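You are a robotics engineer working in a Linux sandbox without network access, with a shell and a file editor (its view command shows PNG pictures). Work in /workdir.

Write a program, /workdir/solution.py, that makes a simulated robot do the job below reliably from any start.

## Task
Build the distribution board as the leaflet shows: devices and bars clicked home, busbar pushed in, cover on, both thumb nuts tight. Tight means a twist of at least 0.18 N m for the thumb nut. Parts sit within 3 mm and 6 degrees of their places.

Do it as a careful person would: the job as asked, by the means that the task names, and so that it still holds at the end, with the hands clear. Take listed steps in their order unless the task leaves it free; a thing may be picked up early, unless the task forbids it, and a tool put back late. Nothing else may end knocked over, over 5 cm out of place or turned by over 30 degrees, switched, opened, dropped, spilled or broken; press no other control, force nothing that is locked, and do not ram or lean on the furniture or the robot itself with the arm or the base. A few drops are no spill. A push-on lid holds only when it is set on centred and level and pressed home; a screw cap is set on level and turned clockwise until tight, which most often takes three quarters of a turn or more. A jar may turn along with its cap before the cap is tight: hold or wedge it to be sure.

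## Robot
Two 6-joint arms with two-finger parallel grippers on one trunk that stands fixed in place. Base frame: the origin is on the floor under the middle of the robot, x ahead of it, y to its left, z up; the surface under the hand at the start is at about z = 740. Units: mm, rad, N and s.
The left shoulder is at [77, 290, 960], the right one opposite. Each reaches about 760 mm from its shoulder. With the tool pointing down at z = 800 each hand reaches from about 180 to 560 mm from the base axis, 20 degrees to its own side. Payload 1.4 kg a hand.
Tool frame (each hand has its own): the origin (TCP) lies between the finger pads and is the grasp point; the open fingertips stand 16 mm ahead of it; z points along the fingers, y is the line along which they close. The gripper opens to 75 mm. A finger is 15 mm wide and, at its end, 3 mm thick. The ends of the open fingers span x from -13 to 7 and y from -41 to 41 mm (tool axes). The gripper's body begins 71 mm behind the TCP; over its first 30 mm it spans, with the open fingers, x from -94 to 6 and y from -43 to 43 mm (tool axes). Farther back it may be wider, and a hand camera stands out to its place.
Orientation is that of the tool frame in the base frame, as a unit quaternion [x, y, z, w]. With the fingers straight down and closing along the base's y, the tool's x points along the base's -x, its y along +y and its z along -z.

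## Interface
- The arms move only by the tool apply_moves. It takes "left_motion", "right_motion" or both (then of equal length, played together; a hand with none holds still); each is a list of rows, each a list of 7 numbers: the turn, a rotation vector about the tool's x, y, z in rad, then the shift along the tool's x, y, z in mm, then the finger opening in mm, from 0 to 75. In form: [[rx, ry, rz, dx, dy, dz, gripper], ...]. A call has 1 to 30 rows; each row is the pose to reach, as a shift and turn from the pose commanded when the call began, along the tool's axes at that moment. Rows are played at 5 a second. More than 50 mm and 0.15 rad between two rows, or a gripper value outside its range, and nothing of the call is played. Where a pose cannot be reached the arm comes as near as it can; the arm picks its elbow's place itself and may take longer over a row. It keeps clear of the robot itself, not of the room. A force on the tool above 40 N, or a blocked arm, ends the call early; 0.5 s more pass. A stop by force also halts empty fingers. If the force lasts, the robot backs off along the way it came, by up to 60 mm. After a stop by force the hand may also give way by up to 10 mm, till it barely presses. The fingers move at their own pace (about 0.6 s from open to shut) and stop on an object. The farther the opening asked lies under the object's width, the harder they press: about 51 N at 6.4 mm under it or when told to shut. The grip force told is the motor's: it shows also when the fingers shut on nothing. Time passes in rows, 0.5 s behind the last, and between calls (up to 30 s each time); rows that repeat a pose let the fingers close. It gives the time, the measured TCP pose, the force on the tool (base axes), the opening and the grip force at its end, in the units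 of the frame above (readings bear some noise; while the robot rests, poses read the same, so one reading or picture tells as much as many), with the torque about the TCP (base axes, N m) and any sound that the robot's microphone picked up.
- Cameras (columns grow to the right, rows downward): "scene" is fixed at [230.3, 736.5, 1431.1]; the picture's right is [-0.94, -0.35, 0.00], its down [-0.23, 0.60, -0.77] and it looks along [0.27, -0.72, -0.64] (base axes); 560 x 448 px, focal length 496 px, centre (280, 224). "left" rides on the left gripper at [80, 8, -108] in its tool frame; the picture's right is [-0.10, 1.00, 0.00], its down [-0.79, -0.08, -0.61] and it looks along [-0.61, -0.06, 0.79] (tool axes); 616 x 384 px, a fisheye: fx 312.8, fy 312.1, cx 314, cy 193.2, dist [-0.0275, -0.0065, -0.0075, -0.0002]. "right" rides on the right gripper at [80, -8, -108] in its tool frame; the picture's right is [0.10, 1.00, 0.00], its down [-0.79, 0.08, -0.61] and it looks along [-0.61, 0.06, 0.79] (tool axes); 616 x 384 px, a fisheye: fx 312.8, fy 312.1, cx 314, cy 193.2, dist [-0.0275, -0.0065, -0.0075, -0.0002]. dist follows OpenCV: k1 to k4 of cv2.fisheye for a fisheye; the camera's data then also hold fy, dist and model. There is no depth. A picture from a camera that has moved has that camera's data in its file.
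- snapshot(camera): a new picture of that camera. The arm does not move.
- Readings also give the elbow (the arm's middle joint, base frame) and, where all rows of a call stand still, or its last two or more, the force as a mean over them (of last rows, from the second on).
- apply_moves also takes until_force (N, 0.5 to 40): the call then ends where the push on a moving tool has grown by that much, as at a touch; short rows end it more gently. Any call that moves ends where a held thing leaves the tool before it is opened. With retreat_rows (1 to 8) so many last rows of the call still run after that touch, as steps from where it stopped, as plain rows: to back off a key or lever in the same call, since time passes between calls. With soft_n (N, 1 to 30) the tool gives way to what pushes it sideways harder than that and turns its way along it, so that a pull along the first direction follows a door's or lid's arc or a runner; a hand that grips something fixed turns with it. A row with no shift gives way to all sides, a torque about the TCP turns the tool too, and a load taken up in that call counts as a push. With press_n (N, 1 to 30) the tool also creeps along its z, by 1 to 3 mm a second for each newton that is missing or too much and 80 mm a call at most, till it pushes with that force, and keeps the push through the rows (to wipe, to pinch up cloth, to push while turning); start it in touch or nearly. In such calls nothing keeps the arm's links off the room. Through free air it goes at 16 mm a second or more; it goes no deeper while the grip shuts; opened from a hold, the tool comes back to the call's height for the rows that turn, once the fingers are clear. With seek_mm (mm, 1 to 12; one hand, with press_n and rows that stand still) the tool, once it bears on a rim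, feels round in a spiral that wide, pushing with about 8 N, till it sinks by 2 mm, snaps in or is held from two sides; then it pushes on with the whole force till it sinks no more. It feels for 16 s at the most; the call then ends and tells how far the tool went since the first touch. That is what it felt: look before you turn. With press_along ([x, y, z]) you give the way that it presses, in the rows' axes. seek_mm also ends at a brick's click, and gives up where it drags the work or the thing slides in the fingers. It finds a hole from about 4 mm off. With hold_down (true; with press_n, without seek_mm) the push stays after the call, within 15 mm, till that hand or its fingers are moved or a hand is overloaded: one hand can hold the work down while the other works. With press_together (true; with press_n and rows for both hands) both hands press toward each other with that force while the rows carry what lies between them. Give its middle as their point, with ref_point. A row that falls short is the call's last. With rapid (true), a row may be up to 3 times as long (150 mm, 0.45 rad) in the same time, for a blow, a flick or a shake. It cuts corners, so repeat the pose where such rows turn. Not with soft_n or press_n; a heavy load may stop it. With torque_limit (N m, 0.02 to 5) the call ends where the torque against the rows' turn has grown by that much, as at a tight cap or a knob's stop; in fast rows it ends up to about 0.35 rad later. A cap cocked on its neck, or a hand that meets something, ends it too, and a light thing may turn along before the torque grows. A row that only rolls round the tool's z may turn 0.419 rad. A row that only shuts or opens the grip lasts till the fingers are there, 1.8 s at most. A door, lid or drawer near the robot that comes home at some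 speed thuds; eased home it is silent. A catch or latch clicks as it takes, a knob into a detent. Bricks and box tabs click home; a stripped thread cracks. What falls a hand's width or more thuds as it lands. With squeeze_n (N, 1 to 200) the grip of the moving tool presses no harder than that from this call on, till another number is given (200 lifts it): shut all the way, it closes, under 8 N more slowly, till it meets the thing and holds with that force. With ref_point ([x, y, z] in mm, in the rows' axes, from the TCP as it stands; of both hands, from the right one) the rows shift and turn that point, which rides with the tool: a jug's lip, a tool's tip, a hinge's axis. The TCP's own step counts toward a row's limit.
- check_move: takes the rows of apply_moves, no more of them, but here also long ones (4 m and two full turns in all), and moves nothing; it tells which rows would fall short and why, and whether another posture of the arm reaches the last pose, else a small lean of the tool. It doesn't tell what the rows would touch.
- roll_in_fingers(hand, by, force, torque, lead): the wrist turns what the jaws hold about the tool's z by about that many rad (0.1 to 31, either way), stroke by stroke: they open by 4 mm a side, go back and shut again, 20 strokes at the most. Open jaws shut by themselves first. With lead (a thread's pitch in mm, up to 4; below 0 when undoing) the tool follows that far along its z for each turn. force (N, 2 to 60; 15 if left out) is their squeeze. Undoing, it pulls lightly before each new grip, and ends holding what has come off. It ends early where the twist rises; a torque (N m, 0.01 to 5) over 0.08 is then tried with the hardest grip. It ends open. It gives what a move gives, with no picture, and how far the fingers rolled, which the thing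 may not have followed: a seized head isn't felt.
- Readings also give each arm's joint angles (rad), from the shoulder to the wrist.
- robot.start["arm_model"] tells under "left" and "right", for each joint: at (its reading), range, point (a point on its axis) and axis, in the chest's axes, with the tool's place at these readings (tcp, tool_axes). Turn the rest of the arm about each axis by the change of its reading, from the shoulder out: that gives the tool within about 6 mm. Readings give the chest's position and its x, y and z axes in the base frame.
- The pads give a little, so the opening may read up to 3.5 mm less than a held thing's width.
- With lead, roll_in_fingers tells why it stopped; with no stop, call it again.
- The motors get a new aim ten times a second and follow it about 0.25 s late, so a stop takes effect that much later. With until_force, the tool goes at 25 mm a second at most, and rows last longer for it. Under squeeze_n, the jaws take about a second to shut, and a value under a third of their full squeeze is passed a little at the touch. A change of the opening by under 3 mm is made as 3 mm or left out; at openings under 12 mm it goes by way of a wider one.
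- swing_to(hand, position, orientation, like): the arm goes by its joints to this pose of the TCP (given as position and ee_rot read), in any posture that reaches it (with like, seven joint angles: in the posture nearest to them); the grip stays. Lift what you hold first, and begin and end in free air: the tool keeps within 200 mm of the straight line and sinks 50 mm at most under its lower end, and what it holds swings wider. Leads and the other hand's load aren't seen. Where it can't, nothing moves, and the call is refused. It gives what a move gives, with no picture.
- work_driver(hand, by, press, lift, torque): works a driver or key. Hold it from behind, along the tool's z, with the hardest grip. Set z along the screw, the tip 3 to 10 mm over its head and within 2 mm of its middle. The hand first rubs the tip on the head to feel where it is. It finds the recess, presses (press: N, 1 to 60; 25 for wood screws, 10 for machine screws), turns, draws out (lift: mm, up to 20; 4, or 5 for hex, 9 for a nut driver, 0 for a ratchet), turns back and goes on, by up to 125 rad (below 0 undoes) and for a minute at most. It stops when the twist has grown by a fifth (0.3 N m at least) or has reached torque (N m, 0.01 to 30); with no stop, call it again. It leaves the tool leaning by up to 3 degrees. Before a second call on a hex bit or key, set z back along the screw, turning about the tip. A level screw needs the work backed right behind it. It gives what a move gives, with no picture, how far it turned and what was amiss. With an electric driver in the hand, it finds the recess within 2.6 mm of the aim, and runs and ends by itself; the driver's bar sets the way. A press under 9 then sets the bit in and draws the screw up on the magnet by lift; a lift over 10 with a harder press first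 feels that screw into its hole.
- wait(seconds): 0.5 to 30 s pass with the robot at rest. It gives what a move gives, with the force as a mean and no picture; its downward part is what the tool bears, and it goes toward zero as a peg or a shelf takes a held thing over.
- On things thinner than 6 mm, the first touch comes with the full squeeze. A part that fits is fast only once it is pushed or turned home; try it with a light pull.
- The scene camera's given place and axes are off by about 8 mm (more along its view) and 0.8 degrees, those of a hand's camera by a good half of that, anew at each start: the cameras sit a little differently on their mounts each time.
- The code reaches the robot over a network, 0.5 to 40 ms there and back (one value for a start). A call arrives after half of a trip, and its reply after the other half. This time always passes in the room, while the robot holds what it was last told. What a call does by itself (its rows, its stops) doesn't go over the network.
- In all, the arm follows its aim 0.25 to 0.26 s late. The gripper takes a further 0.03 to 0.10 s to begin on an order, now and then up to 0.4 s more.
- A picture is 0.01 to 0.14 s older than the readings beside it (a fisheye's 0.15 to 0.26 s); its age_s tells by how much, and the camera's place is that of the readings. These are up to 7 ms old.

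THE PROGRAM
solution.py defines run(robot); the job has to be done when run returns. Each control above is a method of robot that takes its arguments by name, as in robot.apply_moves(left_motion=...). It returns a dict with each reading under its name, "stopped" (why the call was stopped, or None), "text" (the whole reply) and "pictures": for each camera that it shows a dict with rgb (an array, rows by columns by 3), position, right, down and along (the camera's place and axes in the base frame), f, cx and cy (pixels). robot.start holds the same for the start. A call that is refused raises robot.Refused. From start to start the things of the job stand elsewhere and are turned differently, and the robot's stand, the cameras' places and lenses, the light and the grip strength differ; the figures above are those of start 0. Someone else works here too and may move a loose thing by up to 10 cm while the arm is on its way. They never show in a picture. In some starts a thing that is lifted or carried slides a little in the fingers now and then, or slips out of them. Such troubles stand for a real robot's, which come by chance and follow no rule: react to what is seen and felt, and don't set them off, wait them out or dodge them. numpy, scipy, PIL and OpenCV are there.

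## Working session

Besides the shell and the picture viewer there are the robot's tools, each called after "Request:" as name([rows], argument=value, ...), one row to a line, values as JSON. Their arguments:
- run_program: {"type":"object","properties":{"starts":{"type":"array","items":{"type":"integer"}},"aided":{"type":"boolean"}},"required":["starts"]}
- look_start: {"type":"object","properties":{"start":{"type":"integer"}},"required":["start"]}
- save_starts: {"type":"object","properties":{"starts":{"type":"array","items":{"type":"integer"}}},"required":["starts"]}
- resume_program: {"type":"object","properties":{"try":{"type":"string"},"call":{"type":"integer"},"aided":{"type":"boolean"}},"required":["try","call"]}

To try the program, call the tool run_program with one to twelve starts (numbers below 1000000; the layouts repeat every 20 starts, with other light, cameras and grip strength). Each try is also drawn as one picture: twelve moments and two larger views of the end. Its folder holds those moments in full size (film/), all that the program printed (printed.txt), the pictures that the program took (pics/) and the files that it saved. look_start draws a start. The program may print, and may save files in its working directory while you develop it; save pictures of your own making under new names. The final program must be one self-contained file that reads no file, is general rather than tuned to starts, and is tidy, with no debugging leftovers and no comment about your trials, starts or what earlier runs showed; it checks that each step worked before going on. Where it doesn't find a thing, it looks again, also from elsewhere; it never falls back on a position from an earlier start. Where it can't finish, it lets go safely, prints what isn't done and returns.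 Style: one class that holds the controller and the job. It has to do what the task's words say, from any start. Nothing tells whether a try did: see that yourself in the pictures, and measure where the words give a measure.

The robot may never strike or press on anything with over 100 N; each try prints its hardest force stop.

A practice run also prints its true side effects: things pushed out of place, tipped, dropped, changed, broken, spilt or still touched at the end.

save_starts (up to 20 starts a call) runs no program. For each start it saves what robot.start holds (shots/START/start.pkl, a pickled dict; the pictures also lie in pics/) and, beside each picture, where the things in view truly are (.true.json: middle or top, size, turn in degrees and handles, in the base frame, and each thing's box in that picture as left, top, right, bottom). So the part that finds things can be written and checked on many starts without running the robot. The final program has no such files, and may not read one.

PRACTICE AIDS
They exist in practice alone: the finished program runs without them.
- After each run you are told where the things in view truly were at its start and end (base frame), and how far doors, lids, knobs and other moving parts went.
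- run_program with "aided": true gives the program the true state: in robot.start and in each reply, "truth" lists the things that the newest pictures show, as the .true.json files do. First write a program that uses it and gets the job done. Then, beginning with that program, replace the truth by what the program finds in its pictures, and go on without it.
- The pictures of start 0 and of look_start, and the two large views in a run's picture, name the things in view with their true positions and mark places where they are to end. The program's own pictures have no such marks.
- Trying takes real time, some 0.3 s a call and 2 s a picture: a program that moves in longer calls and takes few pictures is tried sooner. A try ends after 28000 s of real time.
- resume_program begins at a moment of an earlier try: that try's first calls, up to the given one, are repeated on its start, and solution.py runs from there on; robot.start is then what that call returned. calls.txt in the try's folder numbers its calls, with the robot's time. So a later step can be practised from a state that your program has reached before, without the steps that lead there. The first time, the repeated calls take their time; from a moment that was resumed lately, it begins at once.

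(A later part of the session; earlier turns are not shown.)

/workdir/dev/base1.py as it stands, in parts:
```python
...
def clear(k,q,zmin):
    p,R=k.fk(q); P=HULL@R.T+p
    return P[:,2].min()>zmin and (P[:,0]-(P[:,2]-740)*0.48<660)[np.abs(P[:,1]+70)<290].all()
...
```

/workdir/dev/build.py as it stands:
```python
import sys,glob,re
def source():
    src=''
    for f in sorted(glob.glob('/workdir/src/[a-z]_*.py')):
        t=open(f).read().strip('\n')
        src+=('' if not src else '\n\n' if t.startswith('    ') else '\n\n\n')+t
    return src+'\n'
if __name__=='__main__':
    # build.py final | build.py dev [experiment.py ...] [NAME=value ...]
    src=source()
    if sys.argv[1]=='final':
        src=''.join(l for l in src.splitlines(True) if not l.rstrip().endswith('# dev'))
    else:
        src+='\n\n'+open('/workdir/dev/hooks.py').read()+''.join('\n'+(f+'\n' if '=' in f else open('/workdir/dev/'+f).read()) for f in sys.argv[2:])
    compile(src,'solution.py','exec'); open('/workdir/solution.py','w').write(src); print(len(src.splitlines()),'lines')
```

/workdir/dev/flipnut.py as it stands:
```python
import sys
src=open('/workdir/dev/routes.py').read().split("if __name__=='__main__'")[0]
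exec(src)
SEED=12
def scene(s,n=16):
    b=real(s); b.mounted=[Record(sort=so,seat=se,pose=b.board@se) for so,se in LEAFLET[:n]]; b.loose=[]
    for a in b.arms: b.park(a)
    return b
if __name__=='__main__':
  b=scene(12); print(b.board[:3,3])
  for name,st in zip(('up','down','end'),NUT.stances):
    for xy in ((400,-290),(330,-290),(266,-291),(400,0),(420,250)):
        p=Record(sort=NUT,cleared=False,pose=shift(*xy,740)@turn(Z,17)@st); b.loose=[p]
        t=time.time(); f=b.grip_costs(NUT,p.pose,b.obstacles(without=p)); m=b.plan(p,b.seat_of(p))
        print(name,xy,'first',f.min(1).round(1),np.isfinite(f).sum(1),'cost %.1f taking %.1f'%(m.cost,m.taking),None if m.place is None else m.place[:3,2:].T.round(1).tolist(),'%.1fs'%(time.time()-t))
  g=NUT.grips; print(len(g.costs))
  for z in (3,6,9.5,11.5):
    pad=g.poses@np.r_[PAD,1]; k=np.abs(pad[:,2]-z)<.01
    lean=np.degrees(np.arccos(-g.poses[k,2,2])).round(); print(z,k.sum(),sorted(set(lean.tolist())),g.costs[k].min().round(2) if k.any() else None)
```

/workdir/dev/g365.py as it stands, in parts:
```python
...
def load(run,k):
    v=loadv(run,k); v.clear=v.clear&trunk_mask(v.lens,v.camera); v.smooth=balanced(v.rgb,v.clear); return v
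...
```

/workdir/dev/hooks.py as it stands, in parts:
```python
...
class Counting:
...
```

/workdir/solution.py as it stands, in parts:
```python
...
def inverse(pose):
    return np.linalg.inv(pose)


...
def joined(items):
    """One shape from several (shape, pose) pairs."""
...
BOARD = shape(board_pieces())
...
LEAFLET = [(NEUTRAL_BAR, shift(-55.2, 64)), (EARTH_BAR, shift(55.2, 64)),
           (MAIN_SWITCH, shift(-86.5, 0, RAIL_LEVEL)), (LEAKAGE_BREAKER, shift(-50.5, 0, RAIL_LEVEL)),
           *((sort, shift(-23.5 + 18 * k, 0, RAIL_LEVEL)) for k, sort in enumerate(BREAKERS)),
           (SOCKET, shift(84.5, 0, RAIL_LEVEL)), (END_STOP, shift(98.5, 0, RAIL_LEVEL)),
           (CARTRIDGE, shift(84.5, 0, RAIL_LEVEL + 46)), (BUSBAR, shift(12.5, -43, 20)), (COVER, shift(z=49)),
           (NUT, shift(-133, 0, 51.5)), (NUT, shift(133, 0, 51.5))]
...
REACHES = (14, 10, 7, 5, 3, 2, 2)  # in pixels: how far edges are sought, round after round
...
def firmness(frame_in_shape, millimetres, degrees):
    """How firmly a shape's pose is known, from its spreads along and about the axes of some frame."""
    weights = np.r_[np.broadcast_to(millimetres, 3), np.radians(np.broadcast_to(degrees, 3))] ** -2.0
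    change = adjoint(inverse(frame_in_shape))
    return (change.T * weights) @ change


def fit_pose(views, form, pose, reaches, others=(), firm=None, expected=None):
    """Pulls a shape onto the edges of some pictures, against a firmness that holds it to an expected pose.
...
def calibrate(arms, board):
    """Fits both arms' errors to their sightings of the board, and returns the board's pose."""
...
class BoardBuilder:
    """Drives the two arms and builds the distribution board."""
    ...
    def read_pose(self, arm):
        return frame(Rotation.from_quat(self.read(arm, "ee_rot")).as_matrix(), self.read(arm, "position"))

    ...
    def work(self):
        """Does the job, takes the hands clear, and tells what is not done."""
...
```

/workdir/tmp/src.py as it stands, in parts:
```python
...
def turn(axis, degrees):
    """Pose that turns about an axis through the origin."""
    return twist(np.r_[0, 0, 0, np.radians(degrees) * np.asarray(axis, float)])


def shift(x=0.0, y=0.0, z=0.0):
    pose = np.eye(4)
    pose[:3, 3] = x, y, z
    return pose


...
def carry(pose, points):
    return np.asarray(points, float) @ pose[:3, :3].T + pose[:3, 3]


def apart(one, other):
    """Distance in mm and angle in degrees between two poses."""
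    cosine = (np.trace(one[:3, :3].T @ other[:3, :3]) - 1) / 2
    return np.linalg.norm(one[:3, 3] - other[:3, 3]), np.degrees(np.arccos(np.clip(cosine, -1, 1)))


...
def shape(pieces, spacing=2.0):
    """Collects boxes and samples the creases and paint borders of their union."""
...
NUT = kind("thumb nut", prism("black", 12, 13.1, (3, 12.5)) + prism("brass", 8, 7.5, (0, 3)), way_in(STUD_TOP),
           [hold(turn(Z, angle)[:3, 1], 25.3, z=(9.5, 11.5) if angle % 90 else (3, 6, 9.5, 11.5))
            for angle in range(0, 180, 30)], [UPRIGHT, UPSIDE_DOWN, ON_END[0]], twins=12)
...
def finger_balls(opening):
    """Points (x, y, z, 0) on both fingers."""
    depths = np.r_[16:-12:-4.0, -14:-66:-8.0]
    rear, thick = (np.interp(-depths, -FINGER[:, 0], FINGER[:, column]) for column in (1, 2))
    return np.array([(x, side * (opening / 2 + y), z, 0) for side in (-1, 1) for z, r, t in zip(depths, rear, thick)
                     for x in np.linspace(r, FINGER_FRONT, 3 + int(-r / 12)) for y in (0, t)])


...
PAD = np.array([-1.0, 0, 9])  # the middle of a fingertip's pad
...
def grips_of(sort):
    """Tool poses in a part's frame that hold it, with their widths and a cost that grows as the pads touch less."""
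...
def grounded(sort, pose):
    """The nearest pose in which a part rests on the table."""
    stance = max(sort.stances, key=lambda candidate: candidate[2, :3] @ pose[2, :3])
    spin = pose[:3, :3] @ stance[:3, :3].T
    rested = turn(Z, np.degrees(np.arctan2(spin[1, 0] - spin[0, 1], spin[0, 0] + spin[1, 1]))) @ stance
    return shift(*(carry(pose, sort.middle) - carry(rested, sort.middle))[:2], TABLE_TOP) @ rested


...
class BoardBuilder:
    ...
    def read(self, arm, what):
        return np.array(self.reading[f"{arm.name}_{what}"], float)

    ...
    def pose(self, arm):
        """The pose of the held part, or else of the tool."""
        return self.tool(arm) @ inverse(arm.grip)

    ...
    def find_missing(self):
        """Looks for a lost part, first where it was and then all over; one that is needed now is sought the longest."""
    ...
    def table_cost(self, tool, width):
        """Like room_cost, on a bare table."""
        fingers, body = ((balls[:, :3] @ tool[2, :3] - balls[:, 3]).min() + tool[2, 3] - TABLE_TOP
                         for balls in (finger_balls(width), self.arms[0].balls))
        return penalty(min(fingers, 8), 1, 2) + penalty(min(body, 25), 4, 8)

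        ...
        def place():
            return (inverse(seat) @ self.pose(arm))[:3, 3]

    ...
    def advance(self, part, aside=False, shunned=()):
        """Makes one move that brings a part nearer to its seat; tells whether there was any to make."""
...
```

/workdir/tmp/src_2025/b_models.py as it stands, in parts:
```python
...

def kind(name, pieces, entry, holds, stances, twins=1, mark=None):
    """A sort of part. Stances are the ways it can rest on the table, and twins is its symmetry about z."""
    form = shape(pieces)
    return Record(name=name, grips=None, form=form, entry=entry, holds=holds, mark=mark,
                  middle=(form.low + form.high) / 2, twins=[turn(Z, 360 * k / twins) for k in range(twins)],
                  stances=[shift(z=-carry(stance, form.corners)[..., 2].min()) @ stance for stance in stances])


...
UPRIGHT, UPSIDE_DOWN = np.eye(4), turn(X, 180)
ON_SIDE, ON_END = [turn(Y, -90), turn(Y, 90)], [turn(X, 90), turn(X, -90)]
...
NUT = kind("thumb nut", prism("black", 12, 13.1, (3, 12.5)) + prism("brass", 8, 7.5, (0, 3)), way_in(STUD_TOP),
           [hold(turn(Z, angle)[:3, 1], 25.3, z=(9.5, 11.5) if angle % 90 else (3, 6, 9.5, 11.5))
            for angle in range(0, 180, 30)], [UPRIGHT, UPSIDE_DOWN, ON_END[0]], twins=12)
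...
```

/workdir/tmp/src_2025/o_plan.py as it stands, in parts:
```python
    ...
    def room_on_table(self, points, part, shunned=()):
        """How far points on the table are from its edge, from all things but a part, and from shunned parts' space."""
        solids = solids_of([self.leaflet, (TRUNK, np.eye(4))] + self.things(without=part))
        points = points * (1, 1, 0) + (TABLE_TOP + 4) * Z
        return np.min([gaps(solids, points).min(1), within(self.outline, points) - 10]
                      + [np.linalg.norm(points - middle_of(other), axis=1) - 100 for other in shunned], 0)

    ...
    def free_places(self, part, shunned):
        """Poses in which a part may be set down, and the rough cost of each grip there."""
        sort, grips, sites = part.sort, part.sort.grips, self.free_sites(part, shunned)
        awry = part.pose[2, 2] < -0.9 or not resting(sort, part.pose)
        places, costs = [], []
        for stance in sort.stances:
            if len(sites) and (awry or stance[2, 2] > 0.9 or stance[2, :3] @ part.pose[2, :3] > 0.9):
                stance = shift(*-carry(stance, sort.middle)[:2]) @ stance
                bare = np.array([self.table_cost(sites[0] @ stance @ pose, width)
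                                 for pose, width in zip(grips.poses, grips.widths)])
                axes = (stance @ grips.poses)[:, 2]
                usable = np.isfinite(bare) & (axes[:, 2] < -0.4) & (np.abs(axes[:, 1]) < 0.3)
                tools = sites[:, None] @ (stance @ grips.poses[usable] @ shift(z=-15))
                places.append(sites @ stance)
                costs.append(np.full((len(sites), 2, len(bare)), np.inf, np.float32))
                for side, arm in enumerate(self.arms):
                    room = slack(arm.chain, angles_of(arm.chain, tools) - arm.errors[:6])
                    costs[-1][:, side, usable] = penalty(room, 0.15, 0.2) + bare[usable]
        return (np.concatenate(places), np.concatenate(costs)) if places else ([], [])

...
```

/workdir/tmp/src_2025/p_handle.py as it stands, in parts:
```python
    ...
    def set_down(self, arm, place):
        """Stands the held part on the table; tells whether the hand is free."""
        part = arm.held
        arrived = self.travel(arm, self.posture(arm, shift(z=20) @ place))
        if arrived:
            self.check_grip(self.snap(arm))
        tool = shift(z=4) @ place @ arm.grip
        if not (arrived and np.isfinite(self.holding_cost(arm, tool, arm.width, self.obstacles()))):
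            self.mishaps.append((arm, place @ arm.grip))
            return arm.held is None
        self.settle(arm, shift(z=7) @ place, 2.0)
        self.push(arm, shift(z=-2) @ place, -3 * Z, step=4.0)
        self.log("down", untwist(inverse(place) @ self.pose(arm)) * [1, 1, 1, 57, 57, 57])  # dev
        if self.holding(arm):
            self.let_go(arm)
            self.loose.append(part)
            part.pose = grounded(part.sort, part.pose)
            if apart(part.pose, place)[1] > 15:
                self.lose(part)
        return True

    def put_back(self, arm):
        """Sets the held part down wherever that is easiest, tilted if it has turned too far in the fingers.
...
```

```bash
cd /workdir
sed -i 's/z=(9.5, 11.5) if angle % 90 else (3, 6, 9.5, 11.5))/z=(9.5, 11.5) if angle % 90 else (0.5, 3, 6, 9.5, 11.5))/' src/b_models.py && python dev/flipnut.py; cat src/m_job.py | sed -n 76,339p
```

```text
[ 495. -130.  748.]
up (400, -290) first [0.4 inf] [57  0] cost 9.9 taking 2.4 None 4.2s
up (330, -290) first [0.3 2.8] [178   6] cost 9.9 taking 2.4 None 3.4s
up (266, -291) first [0.4 2.2] [158   7] cost 9.9 taking 2.5 None 3.2s
up (400, 0) first [4. 4.] [2 2] cost 11.6 taking 4.2 None 4.5s
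up (420, 250) first [2.9 0.3] [  4 205] cost 17.9 taking 1.7 [[0.0, 0.0, 1.0], [280.0, 80.0, 740.0]] 3.6s
down (400, -290) first [0.5 inf] [12  0] cost inf taking inf None 3.7s
down (330, -290) first [0.3 1.5] [57  3] cost inf taking inf None 3.6s
down (266, -291) first [0.3 1.4] [54  4] cost inf taking inf None 3.5s
down (400, 0) first [inf inf] [0 0] cost inf taking inf None 4.6s
down (420, 250) first [inf 0.3] [ 0 65] cost inf taking inf None 3.4s
end (400, -290) first [0.2 2.7] [101   3] cost 30.7 taking 2.2 None 3.3s
end (330, -290) first [0.3 0.9] [149  13] cost 30.7 taking 2.2 None 3.4s
end (266, -291) first [0.3 0.8] [140  19] cost 30.7 taking 2.2 None 3.4s
end (400, 0) first [inf inf] [0 0] cost inf taking inf None 3.6s
end (420, 250) first [inf 0.3] [  0 140] cost 38.6 taking 1.6 [[0.6, -0.8, 0.0], [276.0, 4.8, 752.7]] 3.5s
2584
3 288 [0.0, 5.0, 10.0, 15.0, 20.0, 25.0, 30.0, 35.0, 40.0, 45.0, 50.0, 55.0, 60.0, 65.0, 70.0, 75.0, 80.0, 85.0, 90.0, 95.0, 100.0, 105.0, 110.0, 115.0, 120.0, 125.0, 130.0, 135.0, 140.0, 145.0, 150.0, 155.0, 160.0, 165.0, 170.0, 175.0, 180.0] 1.01
6 288 [0.0, 5.0, 10.0, 15.0, 20.0, 25.0, 30.0, 35.0, 40.0, 45.0, 50.0, 55.0, 60.0, 65.0, 70.0, 75.0, 80.0, 85.0, 90.0, 95.0, 100.0, 105.0, 110.0, 115.0, 120.0, 125.0, 130.0, 135.0, 140.0, 145.0, 150.0, 155.0, 160.0, 165.0, 170.0, 175.0, 180.0] 0.91
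9.5 864 [0.0, 5.0, 10.0, 15.0, 20.0, 25.0, 30.0, 35.0, 40.0, 45.0, 50.0, 55.0, 60.0, 65.0, 70.0, 75.0, 80.0, 85.0, 90.0, 95.0, 100.0, 105.0, 110.0, 115.0, 120.0, 125.0, 130.0, 135.0, 140.0, 145.0, 150.0, 155.0, 160.0, 165.0, 170.0, 175.0, 180.0] 0.91
11.5 864 [0.0, 5.0, 10.0, 15.0, 20.0, 25.0, 30.0, 35.0, 40.0, 45.0, 50.0, 55.0, 60.0, 65.0, 70.0, 75.0, 80.0, 85.0, 90.0, 95.0, 100.0, 105.0, 110.0, 115.0, 120.0, 125.0, 130.0, 135.0, 140.0, 145.0, 150.0, 155.0, 160.0, 165.0, 170.0, 175.0, 180.0] 0.91
    # ---- readings

    def note(self, reply):
        self.reading = {**self.reading, **reply}
        sounds = " ".join(line for line in reply["text"].splitlines() if line.startswith("heard"))
        self.clicks += ("snap" in sounds or "click" in sounds) - ("pop" in sounds)

    def read(self, arm, what):
        return np.array(self.reading[f"{arm.name}_{what}"], float)

    def read_pose(self, arm):
        return frame(Rotation.from_quat(self.read(arm, "ee_rot")).as_matrix(), self.read(arm, "position"))

    def slipped(self, arm):
        return arm.held is not None and not -5 < self.read(arm, "width") - arm.width < 2.5

    def angles(self, arm):
        return angles_of(arm.chain, self.read_pose(arm))

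    def tool(self, arm):
        return true_pose(arm.chain, arm.errors, self.angles(arm))

    def pose(self, arm):
        """The pose of the held part, or else of the tool."""
        return self.tool(arm) @ inverse(arm.grip)

    def posture(self, arm, pose):
        """The motor angles that give the held part, or else the tool, a pose."""
        return motor_angles(arm.chain, arm.errors, pose @ arm.grip)

    # ---- moving

    def play(self, arm, path, openings=None):
        """Plays rows of motor angles; tells whether they all ran. A hand that has lost its part stays where it is."""
        if self.slipped(arm):
            return False
        lead = self.rows_along(arm, np.linspace(angles_of(arm.chain, arm.aim), path[0], 9), 46)[:-1]
        poses = tool_pose(arm.chain, np.vstack([lead, path]))
        openings = np.broadcast_to(arm.opening if openings is None else openings, len(path))
        openings = np.r_[[arm.opening] * len(lead), openings]
        for first in range(0, len(poses), 24):
            batch = slice(first, first + 24)
            steps = untwist(inverse(arm.aim) @ poses[batch])
            rows = np.c_[steps[:, 3:], steps[:, :3], openings[batch]].tolist()
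            self.note(self.robot.apply_moves(**{arm.name + "_motion": rows}))
            arm.aim, arm.opening = poses[batch][-1], rows[-1][-1]
            self.log_move(arm, rows, None)  # dev
            if self.reading["stopped"] or "out of reach" in self.reading["text"]:
                arm.aim, arm.doubt = self.read_pose(arm), 1.0
                return False
        return True

    def hold(self, arm, rows=1, opening=None):
        return self.play(arm, [angles_of(arm.chain, arm.aim)] * rows, opening)

    def rows_along(self, arm, postures, step):
        """Spaces rows along a list of postures so that the tool goes about a step per row."""
        poses = tool_pose(arm.chain, postures)
        moves = untwist(inverse(poses[:-1]) @ poses[1:])
        effort = np.maximum(np.linalg.norm(moves[:, :3], axis=1), 340 * np.linalg.norm(moves[:, 3:], axis=1)) / step
        total = np.r_[0, np.cumsum(effort + 1e-6)]
        marks = np.linspace(0, total[-1], int(total[-1]) + 2)[1:]
        return np.stack([np.interp(marks, total, column) for column in postures.T], 1)

    def aim_at(self, arm, angles, step=12.0):
        return self.play(arm, self.rows_along(arm, np.linspace(angles_of(arm.chain, arm.aim), angles, 9), step))

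    def glide(self, arm, pose, step=12.0):
        """Moves a short way, keeping the correction that the last settling found."""
        return self.aim_at(arm, self.posture(arm, pose) + arm.trim, step)

    def servo(self, arm, pose):
        """Glides to a pose, corrects the aim for the joints' friction, and returns how far off the pose was."""
        if not self.glide(arm, pose):
            return np.full(3, 99.0)
        arm.trim = np.clip(arm.trim + 0.7 * (self.posture(arm, pose) - self.angles(arm)), -0.04, 0.04)
        self.log("servo", self.pose(arm)[:3, 3] - pose[:3, 3], untwist(inverse(pose) @ self.pose(arm))[3:] * 57.3)  # dev
        return self.pose(arm)[:3, 3] - pose[:3, 3]

    def settle(self, arm, pose, tolerance, tries=6):
        """Moves a short way through free air, as closely as asked."""
        for _ in range(tries):
            miss = np.linalg.norm(self.servo(arm, pose) * (1, 1, 0.6))
            if not tolerance < miss < 50:
                break
        return miss < tolerance + 3

    def bearing(self, arm, pose, force, point=(0, 0, 0)):
        """The motor angles that aim so far beyond a pose that a point of what is carried exerts a force there."""
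        angles = self.posture(arm, pose)
        return angles + aim_beyond(arm.chain, arm.errors, angles, carry(inverse(arm.grip), point), force)

    def push(self, arm, pose, force, point=(0, 0, 0), step=24.0):
        """Bears on something at a pose; tells whether the whole force could be had."""
        angles = self.posture(arm, pose) + arm.trim
        beyond = self.bearing(arm, pose, force, point) + arm.trim - angles
        stretch = apart(*tool_pose(arm.chain, np.array([angles, angles + beyond])))[0]
        beyond *= STRETCH / max(stretch, STRETCH)
        return self.aim_at(arm, limited(arm.chain, angles + beyond, 0.02), step) and stretch < STRETCH

    def furniture(self):
        unknown = [(CLUTTER, np.eye(4))] + [(HEAP, self.board)] * bool(self.lost)
        return [(TABLE, np.eye(4)), (TRUNK, np.eye(4)), self.leaflet] + unknown * self.unsure

    def fixtures(self, mounted=None):
        return [(BOARD, self.board)] + [(part.sort.form, self.board @ part.seat) for part in mounted or self.mounted]

    def things(self, without=None, mounted=None):
        return self.fixtures(mounted) + [(part.sort.form, part.pose) for part in self.loose if part is not without]

    def obstacles(self, without=None, mounted=None):
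        return solids_of(self.furniture() + self.things(without, mounted))

    def fixed_obstacles(self, mounted=None):
        return solids_of(self.furniture() + self.fixtures(mounted))

    def gap(self, arm, angles, solids, balls):
        """The clearance of the arm, with balls that ride on its tool, at some motor angles."""
        return min(clearance(solids, carry_balls(true_pose(arm.chain, arm.errors, angles), balls)),
                   clearance(solids, arm_balls(arm.chain, angles + arm.errors[:6])))

    def riding_balls(self, arm, openings):
        """Balls on the hand, with its fingers at some openings, and on what it holds."""
        if not arm.held:
            return np.vstack([arm.balls] + [finger_balls(round(opening))[::3] for opening in openings])
        points = carry(inverse(arm.grip), arm.held.sort.form.points[::4])
        return np.vstack([arm.balls, finger_balls(arm.width)[::3], np.c_[points, 0 * points[:, 0]]])

    def route(self, arm, goal, opening):
        """Postures that rise, cross over what is in the way and descend, with their clearances, or None. The way up
        and down is direct or, in stages, upright. A part is carried low if it can be, as it may fall."""
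        start, solids = angles_of(arm.chain, arm.aim), self.obstacles()
        balls = [self.riding_balls(arm, openings)
                 for openings in (np.linspace(arm.opening, opening, 4), [arm.opening], [opening])]
        ends = np.array([self.gap(arm, start, solids, balls[1]), self.gap(arm, goal, solids, balls[2])])
        levels = tool_pose(arm.chain, np.array([start, goal]))[:, 2, 3]
        for (over, beside), rise, stages in itertools.product(MARGINS if ends[1] > 0 else (), RISES, (1, 6)):
            if arm.held and rise > 150 and beside > 8:
                continue
            up, down = (np.array([self.raised(arm, angles, height)
                                  for height in np.linspace(0, levels.min() + rise - level, stages + 1)])
                        for angles, level in zip((start, goal), levels))
            legs = [self.rows_along(arm, leg, 14) for leg in (np.linspace(up[-1], down[-1], 21), up, down[::-1])]
            room = []
            for leg, riding, needed in zip(legs, balls, [over, *np.minimum(ends - 2, beside)]):
                room.append(list(itertools.takewhile(lambda gap: gap > needed,
                                                     (self.gap(arm, angles, solids, riding) for angles in leg))))
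                if len(room[-1]) < len(leg):
                    break
            else:
                return [legs[1], legs[0], legs[2]], np.concatenate([room[1], room[0], room[2]])
        self.log("NO ROUTE", ends)  # dev
        return None

    def travel(self, arm, goal, opening=None):
        """Moves to a posture, slowly where it is tight; the fingers move only where they are clear.
        Tells whether the hand got there, with all that it held."""
        if arm.parked and not all(other.parked or self.park(other) for other in self.arms):
            return False
        opening = arm.opening if opening is None else opening
        route = self.route(arm, limited(arm.chain, goal, 0.04), opening)
        if route is None:
            return False
        (rising, crossing, sinking), room = route
        postures = np.vstack([angles_of(arm.chain, arm.aim), rising, crossing, sinking])
        steps = ndimage.minimum_filter1d(np.clip(2.4 * room - 10, 12, 42), 3)
        path = self.rows_along(arm, postures, steps)
        risen, crossed = (np.abs(path - leg[-1]).sum(1).argmin() for leg in (rising, crossing))
        if opening != arm.opening:
            path = np.insert(path, [crossed] * max(0, 4 - crossed + risen), path[crossed], axis=0)
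        arm.trim, arm.parked = np.zeros(6), False
        arrived = self.play(arm, path, np.where(np.arange(len(path)) > risen, opening, arm.opening))
        if arrived:
            self.trust_reading(arm)
        elif "robot's body" in self.reading["text"]:
            self.play(arm, [angles_of(arm.chain, shift(35) @ arm.aim)])
        return (arm.held is None or self.holding(arm)) and arrived

    def trust_reading(self, arm):
        """A stop leaves the commanded pose unknown; it is learnt again from the mean of readings in free air."""
        arm.aim = arm.aim @ twist(arm.doubt * untwist(inverse(arm.aim) @ self.read_pose(arm)))
        arm.doubt /= 1 + arm.doubt

    def raised(self, arm, angles, rise):
        """A posture with the tool higher up, drawn in and turned as far as the joints demand."""
        if rise <= 0:
            return angles
        pose = shift(z=rise) @ tool_pose(arm.chain, angles)
        inward = unit((arm.chain.foot - pose[:3, 3]) * (1, 1, 0))
        for drawn in range(0, 200, 5):
            higher = angles_of(arm.chain, shift(*drawn * inward) @ pose)
            if higher[2] > 0.35:
                break
        return limited(arm.chain, higher, 0.04)

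    def park(self, arm):
        rest = motor_angles(arm.chain, arm.errors, shift(250, 470 * arm.side, 980) @ DOWN)
        arm.parked = arm.parked or any(self.travel(arm, rest) for _ in range(3))
        return arm.parked

    # ---- looking

    def snap(self, arm):
        """Takes a picture with a hand's camera, once the arm has come to rest."""
        for _ in range(3):
            before = self.read_pose(arm)
            if self.hold(arm) and apart(before, self.read_pose(arm))[0] < 1.2:
                break
        reply = self.robot.snapshot(camera=arm.name)
        self.note(reply)
        opening, camera = float(self.read(arm, "width")), self.tool(arm) @ arm.mount
        clear = gripper_mask(arm.lens, arm.mount, opening) & trunk_mask(arm.lens, camera)
        view = Record(arm=arm, lens=arm.lens, opening=opening, angles=self.angles(arm), camera=camera,
                      smooth=balanced(reply["pictures"][arm.name]["rgb"], clear), clear=clear)
        self.log_view(view, reply)  # dev
        return view

    def look_at(self, arm, target, direction, distance):
        """Takes a picture of a point from a direction, at a distance or somewhat more; None if the arm cannot."""
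        solids, balls = self.obstacles(), np.vstack([arm.balls, finger_balls(0)[::3]])
        for extra in (0, 50, 100):
            cameras = aimed_cameras(np.asarray(target, float), direction, distance + extra, range(0, 360, 12))
            postures = motor_angles(arm.chain, arm.errors, cameras @ inverse(arm.mount))
            postures = postures[(slack(arm.chain, postures) > 0.08) & ~behind_trunk(cameras[:, :3, 3], target)]
            for angles in sorted(postures, key=lambda posture: np.abs(posture - self.angles(arm)).max()):
                if self.gap(arm, angles, solids, balls) > 20 and self.travel(arm, angles, 0):
                    return self.snap(arm)
        return None

    def sight_board(self, view, spot):
        """Finds the board in a view of a spot, and refines the arms' calibration with it; tells whether it did."""
        arm, best = view.arm, Record(score=0)
        guesses = [self.board] if arm.sightings else []
        for attempt in range(10):
            if attempt == len(guesses):
                guesses += [view.camera @ turn(axis, degrees) @ inverse(view.camera) @ pose
                            for pose in rough_board_poses(view, spot)
                            for axis, degrees in ((X, 0), (X, 1), (Y, 1), (X, -1), (Y, -1))]
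            best = max(best, fit_pose([view], BOARD, guesses[attempt], REACHES), key=lambda fit: fit.score)
            if best.score > 0.55:
                break
        self.log("board", arm.name, attempt, best.score, best.pose[:3, 3])  # dev
        if best.score < 0.5:
            return False
        spread = np.linalg.inv(best.firm) + np.linalg.inv(firmness(np.eye(4), 0.7, 0.1))
        whiten = np.linalg.cholesky(np.linalg.inv(spread)).T
        arm.sightings.append((view.angles, inverse(view.camera) @ best.pose, whiten))
        self.board = calibrate(self.arms, self.board)
        return True

    def find_mount(self, arm):
        """Finds the camera's place on the hand, from pictures of the open and the shut fingers over the table."""
        for x, y in ((300, 400), (400, 300), (300, 150)):
            views = []
            for opening in (75, 0):
                self.travel(arm, motor_angles(arm.chain, arm.errors, shift(x, y * arm.side, 950) @ DOWN), opening)
                self.hold(arm, 3)
                views.append(self.snap(arm))
                views[-1].clear = np.ones_like(views[-1].clear)
            mount, score = fit_mount(views, arm.mount)
            self.log("mount", arm.name, score, untwist(inverse(arm.mount) @ mount) * [1, 1, 1, 57, 57, 57])  # dev
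            if score > 0.4:
                arm.mount = mount
                break
```

```bash
cd /workdir && cat > dev/flip2.py <<'EOF'
exec(open('/workdir/dev/flipnut.py').read().split("if __name__=='__main__':\n  b=")[0])
b=scene(12); NUT.grips=g=grips_of(NUT); pad=g.poses@np.r_[PAD,1]
k=np.flatnonzero((np.abs(g.poses[:,0,1])>.99))
for i in k:
    row=[]
    for st in NUT.stances:
        T=shift(400,0,740)@st@g.poses[i]
        fing=(finger_balls(25.3)[:,:3]@T[2,:3]).min()+T[2,3]-740
        row.append((np.degrees(np.arccos(-T[2,2])),fing,b.table_cost(T,25.3)))
    row=np.array(row)
    if row[1,0]<67 and row[2,0]<67 and g.poses[i,0,1]>0 or row[1,0]<67 and row[2,0]<67: print(pad[i,2].round(1),g.poses[i,0,1].round(),'down',row[1],'end',row[2],'cost %.1f'%g.costs[i]) if pad[i,2]<4 else 0
EOF
python dev/flip2.py; grep -n "^FINGER" src/*.py
```

```text
0.5 -1.0 down [65.    2.24   inf] end [25.    4.83  0.27] cost 2.7
0.5 1.0 down [ 65.   -33.36    inf] end [25.    3.14  0.51] cost 3.4
0.5 -1.0 down [60.  2. inf] end [30.    4.84  0.33] cost 3.0
0.5 1.0 down [ 60.   -24.51    inf] end [30.    2.84  0.6 ] cost 3.9
0.5 -1.0 down [55.    1.84   inf] end [35.    4.91  0.73] cost 3.4
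0.5 1.0 down [ 55.   -15.39    inf] end [35.    2.62  0.69] cost 5.4
0.5 -1.0 down [50.    1.76  2.78] end [40.    5.04   inf] cost 3.4
0.5 1.0 down [50.   -6.06   inf] end [40.    2.47  0.76] cost 5.4
0.5 -1.0 down [45.    1.75  1.47] end [45.    4.06   inf] cost 3.4
0.5 1.0 down [45.    3.41   inf] end [45.    2.4   0.85] cost 5.4
0.5 -1.0 down [40.    1.82  1.31] end [50.   -5.41   inf] cost 3.9
0.5 1.0 down [40.    4.39   inf] end [50.    2.41  1.91] cost 6.5
0.5 -1.0 down [35.    1.96  1.14] end [ 55.   -14.74    inf] cost 3.4
0.5 1.0 down [35.    4.26  0.86] end [55.    2.49   inf] cost 5.4
0.5 -1.0 down [30.    2.19  0.94] end [ 60.   -23.86    inf] cost 3.9
0.5 1.0 down [30.    4.19  0.4 ] end [60.    2.66   inf] cost 6.5
0.5 -1.0 down [25.    2.49  0.75] end [ 65.  -32.7   inf] cost 4.6
3.0 -1.0 down [65.   -0.26   inf] end [25.    4.83  0.27] cost 1.5
3.0 1.0 down [ 65.   -35.86    inf] end [25.    3.14  0.51] cost 1.8
3.0 -1.0 down [60.  -0.5  inf] end [30.    4.84  0.33] cost 1.6
3.0 1.0 down [ 60.   -27.01    inf] end [30.    2.84  0.6 ] cost 1.9
3.0 -1.0 down [55.   -0.66   inf] end [35.    4.91  0.73] cost 1.6
3.0 1.0 down [ 55.   -17.89    inf] end [35.    2.62  0.69] cost 2.1
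3.0 -1.0 down [50.   -0.74   inf] end [40.    5.04   inf] cost 1.6
3.0 1.0 down [50.   -8.56   inf] end [40.    2.47  0.76] cost 2.1
3.0 -1.0 down [45.   -0.75   inf] end [45.    4.06   inf] cost 1.5
3.0 1.0 down [45.    0.91   inf] end [45.    2.4   0.85] cost 1.9
3.0 -1.0 down [40.   -0.68   inf] end [50.   -5.41   inf] cost 1.6
3.0 1.0 down [40.    1.89   inf] end [50.    2.41  1.91] cost 2.1
3.0 -1.0 down [35.   -0.54   inf] end [ 55.   -14.74    inf] cost 1.8
3.0 1.0 down [35.    1.76  2.44] end [55.    2.49   inf] cost 2.4
3.0 -1.0 down [30.   -0.31   inf] end [ 60.   -23.86    inf] cost 1.8
3.0 1.0 down [30.    1.69  1.62] end [60.    2.66   inf] cost 2.4
3.0 -1.0 down [25.   -0.01   inf] end [ 65.  -32.7   inf] cost 1.9
3.0 1.0 down [25.    1.68  1.53] end [65.   2.9  inf] cost 2.7
src/c_vision.py:3:FINGER_FRONT = 6.5
src/c_vision.py:4:FINGER = np.array([[16, -4.5, 2.2], [14, -6.5, 3.0], [2, -17.3, 5.1], [-10, -25.2, 7.2], [-46, -50.5, 22.0],
```

```bash
cd /workdir && cp tmp/src_2025/b_models.py src/b_models.py && python - <<'EOF'
import re
def sub(f,a,b):
    t=open(f).read(); assert t.count(a)==1,(f,a); open(f,'w').write(t.replace(a,b))
sub('src/b_models.py','''def kind(name, pieces, entry, holds, stances, twins=1, mark=None):
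    """A sort of part. Stances are the ways it can rest on the table, and twins is its symmetry about z."""
    form = shape(pieces)
    return Record(name=name, grips=None, form=form, entry=entry, holds=holds, mark=mark,
                  middle=(form.low + form.high) / 2, twins=[turn(Z, 360 * k / twins) for k in range(twins)],
                  stances=[shift(z=-carry(stance, form.corners)[..., 2].min()) @ stance for stance in stances])
''','''def kind(name, pieces, entry, holds, stances, twins=1, mark=None, tilts=()):
    """A sort of part. Stances are the ways it can rest on the table, and twins is its symmetry about z.
    A part that is too low for the hand to turn it from one stance to the next is let go at a tilt just before it."""
    form = shape(pieces)
    stances, tilts = ([shift(z=-carry(pose, form.corners)[..., 2].min()) @ pose for pose in poses]
                      for poses in (stances, tilts))
    return Record(name=name, grips=None, form=form, entry=entry, holds=holds, mark=mark, stances=stances, tilts=tilts,
                  middle=(form.low + form.high) / 2, twins=[turn(Z, 360 * k / twins) for k in range(twins)])
''')
sub('src/b_models.py','''z=(9.5, 11.5) if angle % 90 else (3, 6, 9.5, 11.5))
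            for angle in range(0, 180, 30)], [UPRIGHT, UPSIDE_DOWN, ON_END[0]], twins=12)''',
'''z=(9.5, 11.5) if angle % 90 else (2, 6, 9.5, 11.5))
            for angle in range(0, 180, 30)], [UPRIGHT, UPSIDE_DOWN, ON_END[0]], twins=12,
           tilts=[turn(X, 25)] + [turn(X, 105) @ turn(Z, angle) for angle in range(0, 360, 90)])''')
sub('src/o_plan.py','''        for stance in sort.stances:
            if len(sites)''','''        for stance in sort.stances + (sort.tilts if part.pose[2, 2] < 0.9 else []):
            if len(sites)''')
sub('src/p_handle.py','if apart(part.pose, place)[1] > 15:','if apart(part.pose, place)[1] > 12:')
EOF
cat > dev/flip3.py <<'EOF'
import sys
exec(open('/workdir/dev/flipnut.py').read().split("if __name__=='__main__':\n  b=")[0])
def _fm(b):
    for p in b.lost:
        p.cleared=False
        if p.sort is NUT:
            T=getattr(b,'lastplace',p.pose); p.pose=grounded(NUT,max((T@t for t in NUT.twins),key=lambda P:P[2,1]))
        b.loose.append(p)
    b.lost=[]; b.unsure=False
BB.find_missing=_fm
_sd=BB.set_down
def sd(b,arm,place): b.lastplace=place; OUT.append('(%.0f)'%np.degrees(np.arccos(place[2,2]))); return _sd(b,arm,place)
BB.set_down=sd
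_dg=BB.drag
def dg(b,p):
    r=_dg(b,p)
    if r: b.lastplace=p.pose
    return r
BB.drag=dg
for SEED in map(int,sys.argv[1:]):
    rng=np.random.default_rng(SEED); b=scene(SEED%20,15+SEED%2); OUT.clear(); t=time.time()
    while True:
        xy=rng.uniform((270,-400),(520,400)); p=Record(sort=NUT,cleared=False,pose=shift(*xy,740)@turn(Z,rng.uniform(0,360))@NUT.stances[1])
        if b.room_on_table(np.array([[*xy,740]]),p)[0]>20: break
    b.loose=[p]; n=len(b.mounted)
    for _ in range(10):
        b.find_missing()
        for a in b.arms:
            if a.held: b.put_back(a); b.find_missing()
        if len(b.mounted)>n or not b.advance(b.loose[0]): break
    print(SEED,xy.round(),'OK' if len(b.mounted)>n else 'FAIL','%.0fs'%(time.time()-t),''.join(OUT),flush=True)
EOF
nproc; for s in "12 1" "2 3" "4 5" "6 7"; do (OMP_NUM_THREADS=1 timeout 280 python dev/flip3.py $s 2>&1 | tail -8) & done; wait
```

```text
2
4 [290.  86.] OK 23s  thnut:l29[30>45](105) thnut:r19[25>40](25) thnut:l11[15>15]| <NUT ends 55 -80>
5 [471. 246.] OK 24s  thnut:l28[30>45](105) thnut:r18[25>40](25) thnut:r10[15>15]| <NUT ends 80 -100>
12 [333. 357.] OK 23s  thnut:l35[30>45](105) thnut:r24[25>40](25) thnut:l16[20>20]| <NUT ends 25 -65>
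1 [398. 360.] OK 24s  thnut:l30[25>50](105) thnut:r18[25>40](25) thnut:r10[15>15]| <NUT ends 55 -125>
6 [364. 390.] OK 24s  thnut:l30[30>45](105) thnut:r19[25>40](25) thnut:l11[15>15]| <NUT ends 75 -105>
7 [426. 318.] OK 23s  thnut:l480[30>45](105) thnut:r19[25>40](25) thnut:r11[15>15]| <NUT ends 110 -115>
2 [ 335. -161.] OK 24s  thnut:r481[30>45](105) thnut:l19[25>40](25) thnut:l11[15>15]| <NUT ends 110 -115>
3 [ 291. -211.] OK 24s  thnut:r488[30>45](105) thnut:l18[25>40](25) thnut:r10[15>15]| <NUT ends 125 -100>
```

```bash
cd /workdir && cat > dev/res3.py <<'EOF'
def run(robot):
    global BOARD
    st=pickle.load(open('/workdir/shots/412/start.pkl','rb'))
    b=BoardBuilder(Record(start=st)); b.robot=Counting(robot); b.reading={**st,**robot.start}; _N[0]=CALL
    for a in b.arms: a.aim=b.read_pose(a); a.opening=min(float(b.read(a,'width')),75)
    b.mounted=[Record(sort=s,seat=t) for s,t in LEAFLET[:16]]
    b.board=shift(495,-130,748)@turn(Z,-90)
    whole=joined([(BOARD,np.eye(4))]+[(p.sort.form,p.seat) for p in b.mounted])
    def sight_board(self,view,spot):
        arm,best=view.arm,Record(score=0)
        guesses=[view.camera@turn(X,x)@turn(Y,y)@inverse(view.camera)@self.board for x,y in sorted(itertools.product(range(-6,7,2),repeat=2),key=lambda p:np.hypot(*p))]
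        for g in guesses:
            best=max(best,fit_pose([view],whole,g,REACHES),key=lambda f:f.score)
            if best.score>0.5: break
        self.log('board',arm.name,best.score,best.pose[:3,3])
        if best.score<0.35: return False
        spread=np.linalg.inv(best.firm)+np.linalg.inv(firmness(np.eye(4),0.7,0.1))
        arm.sightings.append((view.angles,inverse(view.camera)@best.pose,np.linalg.cholesky(np.linalg.inv(spread)).T))
        self.board=calibrate(self.arms,self.board); return True
    BoardBuilder.sight_board=sight_board
    b.work()
EOF
sed -n 1250,1258p runs/055_start412/calls.txt; python - <<'EOF'
import json
for t in json.load(open('/workdir/shots/412/pics/000_scene.true.json'))['things']:
    if 'board' in t['name'] or 'plate' in t['name']: print(t)
EOF
python dev/build.py dev res3.py CALL=1254 LIMIT=2900
```

```text
1250 1578.2 s apply_moves
1251 1578.2 s snapshot
1252 1582.7 s apply_moves
1253 1583.5 s apply_moves
1254 1583.5 s snapshot
1255 1597.9 s apply_moves
1256 1599.2 s apply_moves
1257 1599.9 s apply_moves
1258 1600.0 s snapshot
{'name': 'board cover', 'centre': [619.0, -477.0, 751.0], 'size': [294.0, 116.0, 23.0], 'yaw': -13.0, 'tilt': 0, 'foot_top_z': [740.0, 763.0], 'box': [338, 281, 500, 353]}
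2579 lines
```

Request:
resume_program(try="055_start412", call=1254)

```text
start 412: the program ran to its end; ended at 2278 s after 363 calls; force stops 0; side effects: none; picture: runs/057_start412/film.png
truly, at the start (base frame, mm): comb busbar middle [638.0, -38.0, 747.0], turned -99.0 degrees; board cover middle [619.0, -477.0, 751.0], turned -13.0 degrees; main switch middle [670.0, 149.0, 758.0], turned -36.0 degrees; earth leakage breaker middle [548.0, 127.0, 777.0], turned -85.0 degrees; circuit breaker middle [441.0, 268.0, 777.0], turned -82.0 degrees; circuit breaker middle [495.0, 73.0, 777.0], turned -96.0 degrees; circuit breaker middle [451.0, 127.0, 777.0], turned -97.0 degrees; circuit breaker middle [347.0, 188.0, 777.0], turned -92.0 degrees; circuit breaker middle [439.0, 186.0, 777.0], turned -60.0 degrees; circuit breaker middle [630.0, 63.0, 777.0], turned -76.0 degrees; arrester socket middle [366.0, -186.0, 749.0], turned 108.0 degrees; end stop middle [634.0, -284.0, 745.0], turned 118.0 degrees; arrester cartridge middle [363.0, -98.0, 747.0], turned 3.0 degrees; neutral bar middle [626.0, -196.0, 747.0], turned 59.0 degrees; earth bar middle [302.0, -46.0, 747.0], turned -173.0 degrees; thumb nut middle [568.0, -334.0, 746.0], turned 52.0 degrees
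truly, at the end (base frame, mm): comb busbar middle [448.0, -141.0, 776.0], turned -90.0 degrees; board cover middle [495.0, -131.0, 809.0], turned -90.0 degrees; main switch middle [495.0, -44.0, 788.0], turned -90.0 degrees; earth leakage breaker middle [495.0, -80.0, 788.0], turned -90.0 degrees; circuit breaker middle [495.0, -107.0, 788.0], turned -90.0 degrees; circuit breaker middle [495.0, -125.0, 788.0], turned -90.0 degrees; circuit breaker middle [495.0, -143.0, 788.0], turned -90.0 degrees; circuit breaker middle [495.0, -161.0, 788.0], turned -90.0 degrees; circuit breaker middle [495.0, -179.0, 788.0], turned -90.0 degrees; circuit breaker middle [495.0, -197.0, 788.0], turned -90.0 degrees; arrester socket middle [495.0, -215.0, 782.0], turned -90.0 degrees; arrester cartridge middle [495.0, -215.0, 813.0], turned -91.0 degrees; thumb nut middle [495.0, -262.0, 807.0], turned -171.0 degrees; thumb nut middle [495.0, 2.0, 807.0], turned 19.0 degrees
```

```bash
cd /workdir; cat runs/057_start412/printed.txt; grep -v "^[0-9.]*   #\|servo\|chord\|board right\|board left" runs/057_start412/log.txt | grep -v "NUT step" | cut -c1-170 | head -60; grep "NUT step" runs/057_start412/log.txt | tail -2 | cut -c1-150; python dev/build.py final; python dev/unused.py | grep -v 'self$'; awk 'length>120' solution.py; diff solution.py tmp/final_2025.py; cp solution.py tmp/final_2220.py; cp -r src tmp/src_2220
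```

```text
1595.0 mount right 0.86 [-2.07 -2.75  0.86  0.28  0.17 -0.35]
1738.2 mount left 0.88 [-2.12  2.85 -3.37  0.01  0.23  0.16]
1855.9 SURVEYED
1855.9 ODD [ 560. -288.  740.]
1891.8 FOUND thumb nut [ 562.69 -289.73  746.25] [ 0.  0. -1.] 0.64 0.45
1891.8 CHECKPOINT step 1387
1891.8 PLAN thumb nut right 492.87347 w 25.30 lean 5.00 5.00 skew 0 at [ 563. -290.  746.] [280.   -0.  752.5] real 1533 cpu 178
1909.2 refit thumb nut 0.53 0.54 63.50 [ 2.58 -0.39 -0.2 ] 0.19
1909.2 aim 2.62 4.42 2.60
1922.5 grip 0.62 63.00 [ 0.71 -0.11 -0.48 -0.   -0.98  0.01]
1926.2 down [ 2.04 -0.65  1.96 -0.01  0.03 -0.07]
1929.4 CHECKPOINT step 1410
1929.4 PLAN thumb nut left 481.76764 w 25.30 lean 30.00 45.00 skew 0 at [279.  -2. 746.] [360.   126.04 755.46] real 1564 cpu 182
1940.4 refit thumb nut 0.68 0.47 70.00 [-1.39  2.42  0.44] 0.53
1940.4 aim 0.77 3.77 2.82
1952.5 grip 0.61 55.00 [ 0.4   0.07 -1.77 -0.   -0.75 -0.01]
1955.0 down [ 1.93 -3.92 -1.57  0.19  0.15 -0.95]
1958.3 CHECKPOINT step 1429
1958.3 SEARCH 0 ['thumb nut']
1977.1 FOUND thumb nut [358.55 128.15 752.65] [0. 1. 0.] 0.55 0.56
1977.1 PLAN thumb nut left 18.733812 w 25.30 lean 25.00 40.00 skew 0 at [359. 128. 753.] [ 279.1  -157.52  742.93] real 1610 cpu 189
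1988.8 refit thumb nut 0.53 0.92 52.00 [-0.71  2.17  0.07] 0.30
1988.8 aim 0.40 1.70 2.27
1999.6 grip 0.51 40.50 [-0.2   0.03  1.07  0.03 -1.43 -0.05]
2003.0 down [-0.43  4.24 -4.11  1.14  0.13 -0.01]
2006.2 CHECKPOINT step 1466
2006.2 SEARCH 0 ['thumb nut']
2027.9 FOUND thumb nut [ 277.09 -149.12  746.25] [0. 0. 1.] 0.67 0.77
2027.9 PLAN thumb nut right 10.91 w 25.30 lean 15.00 15.00 skew 0 at [ 277. -149.  746.] seat real 1662 cpu 197
2044.7 refit thumb nut 0.55 0.71 59.00 [-0.62 -3.14 -0.98] 2.26
2044.7 aim 0.65 2.43 3.22
2055.9 grip 0.67 39.00 [ 0.09 -0.02  0.13 -0.11 -0.68  0.04]
2055.9 local board 0.48 1350.00 [ 1.47 -0.35 -0.64  0.2   0.14  0.06]
2065.8 NUT top 13.90 [ 0.06 -1.08]
2074.1 NUT ends 115 -110
2271.5 NUT step 2220 30 [-0.83  0.51  1.82  2.71] 0.38 22.9 
2272.3 NUT step 2223 27 [-0.41  0.44  2.46  3.19] 0.52 22.9 
2465 lines
unused function run
unused function __init__
257,259c257,258
< def kind(name, pieces, entry, holds, stances, twins=1, mark=None, tilts=()):
<     """A sort of part. Stances are the ways it can rest on the table, and twins is its symmetry about z.
<     A part that is too low for the hand to turn it from one stance to the next is let go at a tilt just before it."""
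---
> def kind(name, pieces, entry, holds, stances, twins=1, mark=None):
>     """A sort of part. Stances are the ways it can rest on the table, and twins is its symmetry about z."""
261,264c260,262
<     stances, tilts = ([shift(z=-carry(pose, form.corners)[..., 2].min()) @ pose for pose in poses]
<                       for poses in (stances, tilts))
<     return Record(name=name, grips=None, form=form, entry=entry, holds=holds, mark=mark, stances=stances, tilts=tilts,
<                   middle=(form.low + form.high) / 2, twins=[turn(Z, 360 * k / twins) for k in range(twins)])
---
>     return Record(name=name, grips=None, form=form, entry=entry, holds=holds, mark=mark,
>                   middle=(form.low + form.high) / 2, twins=[turn(Z, 360 * k / twins) for k in range(twins)],
>                   stances=[shift(z=-carry(stance, form.corners)[..., 2].min()) @ stance for stance in stances])
328,330c326,327
<            [hold(turn(Z, angle)[:3, 1], 25.3, z=(9.5, 11.5) if angle % 90 else (2, 6, 9.5, 11.5))
<             for angle in range(0, 180, 30)], [UPRIGHT, UPSIDE_DOWN, ON_END[0]], twins=12,
<            tilts=[turn(X, 25)] + [turn(X, 105) @ turn(Z, angle) for angle in range(0, 360, 90)])
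---
>            [hold(turn(Z, angle)[:3, 1], 25.3, z=(9.5, 11.5) if angle % 90 else (3, 6, 9.5, 11.5))
>             for angle in range(0, 180, 30)], [UPRIGHT, UPSIDE_DOWN, ON_END[0]], twins=12)
1816c1813
<         for stance in sort.stances + (sort.tilts if part.pose[2, 2] < 0.9 else []):
---
>         for stance in sort.stances:
2065c2062
<             if apart(part.pose, place)[1] > 12:
---
>             if apart(part.pose, place)[1] > 15:
```

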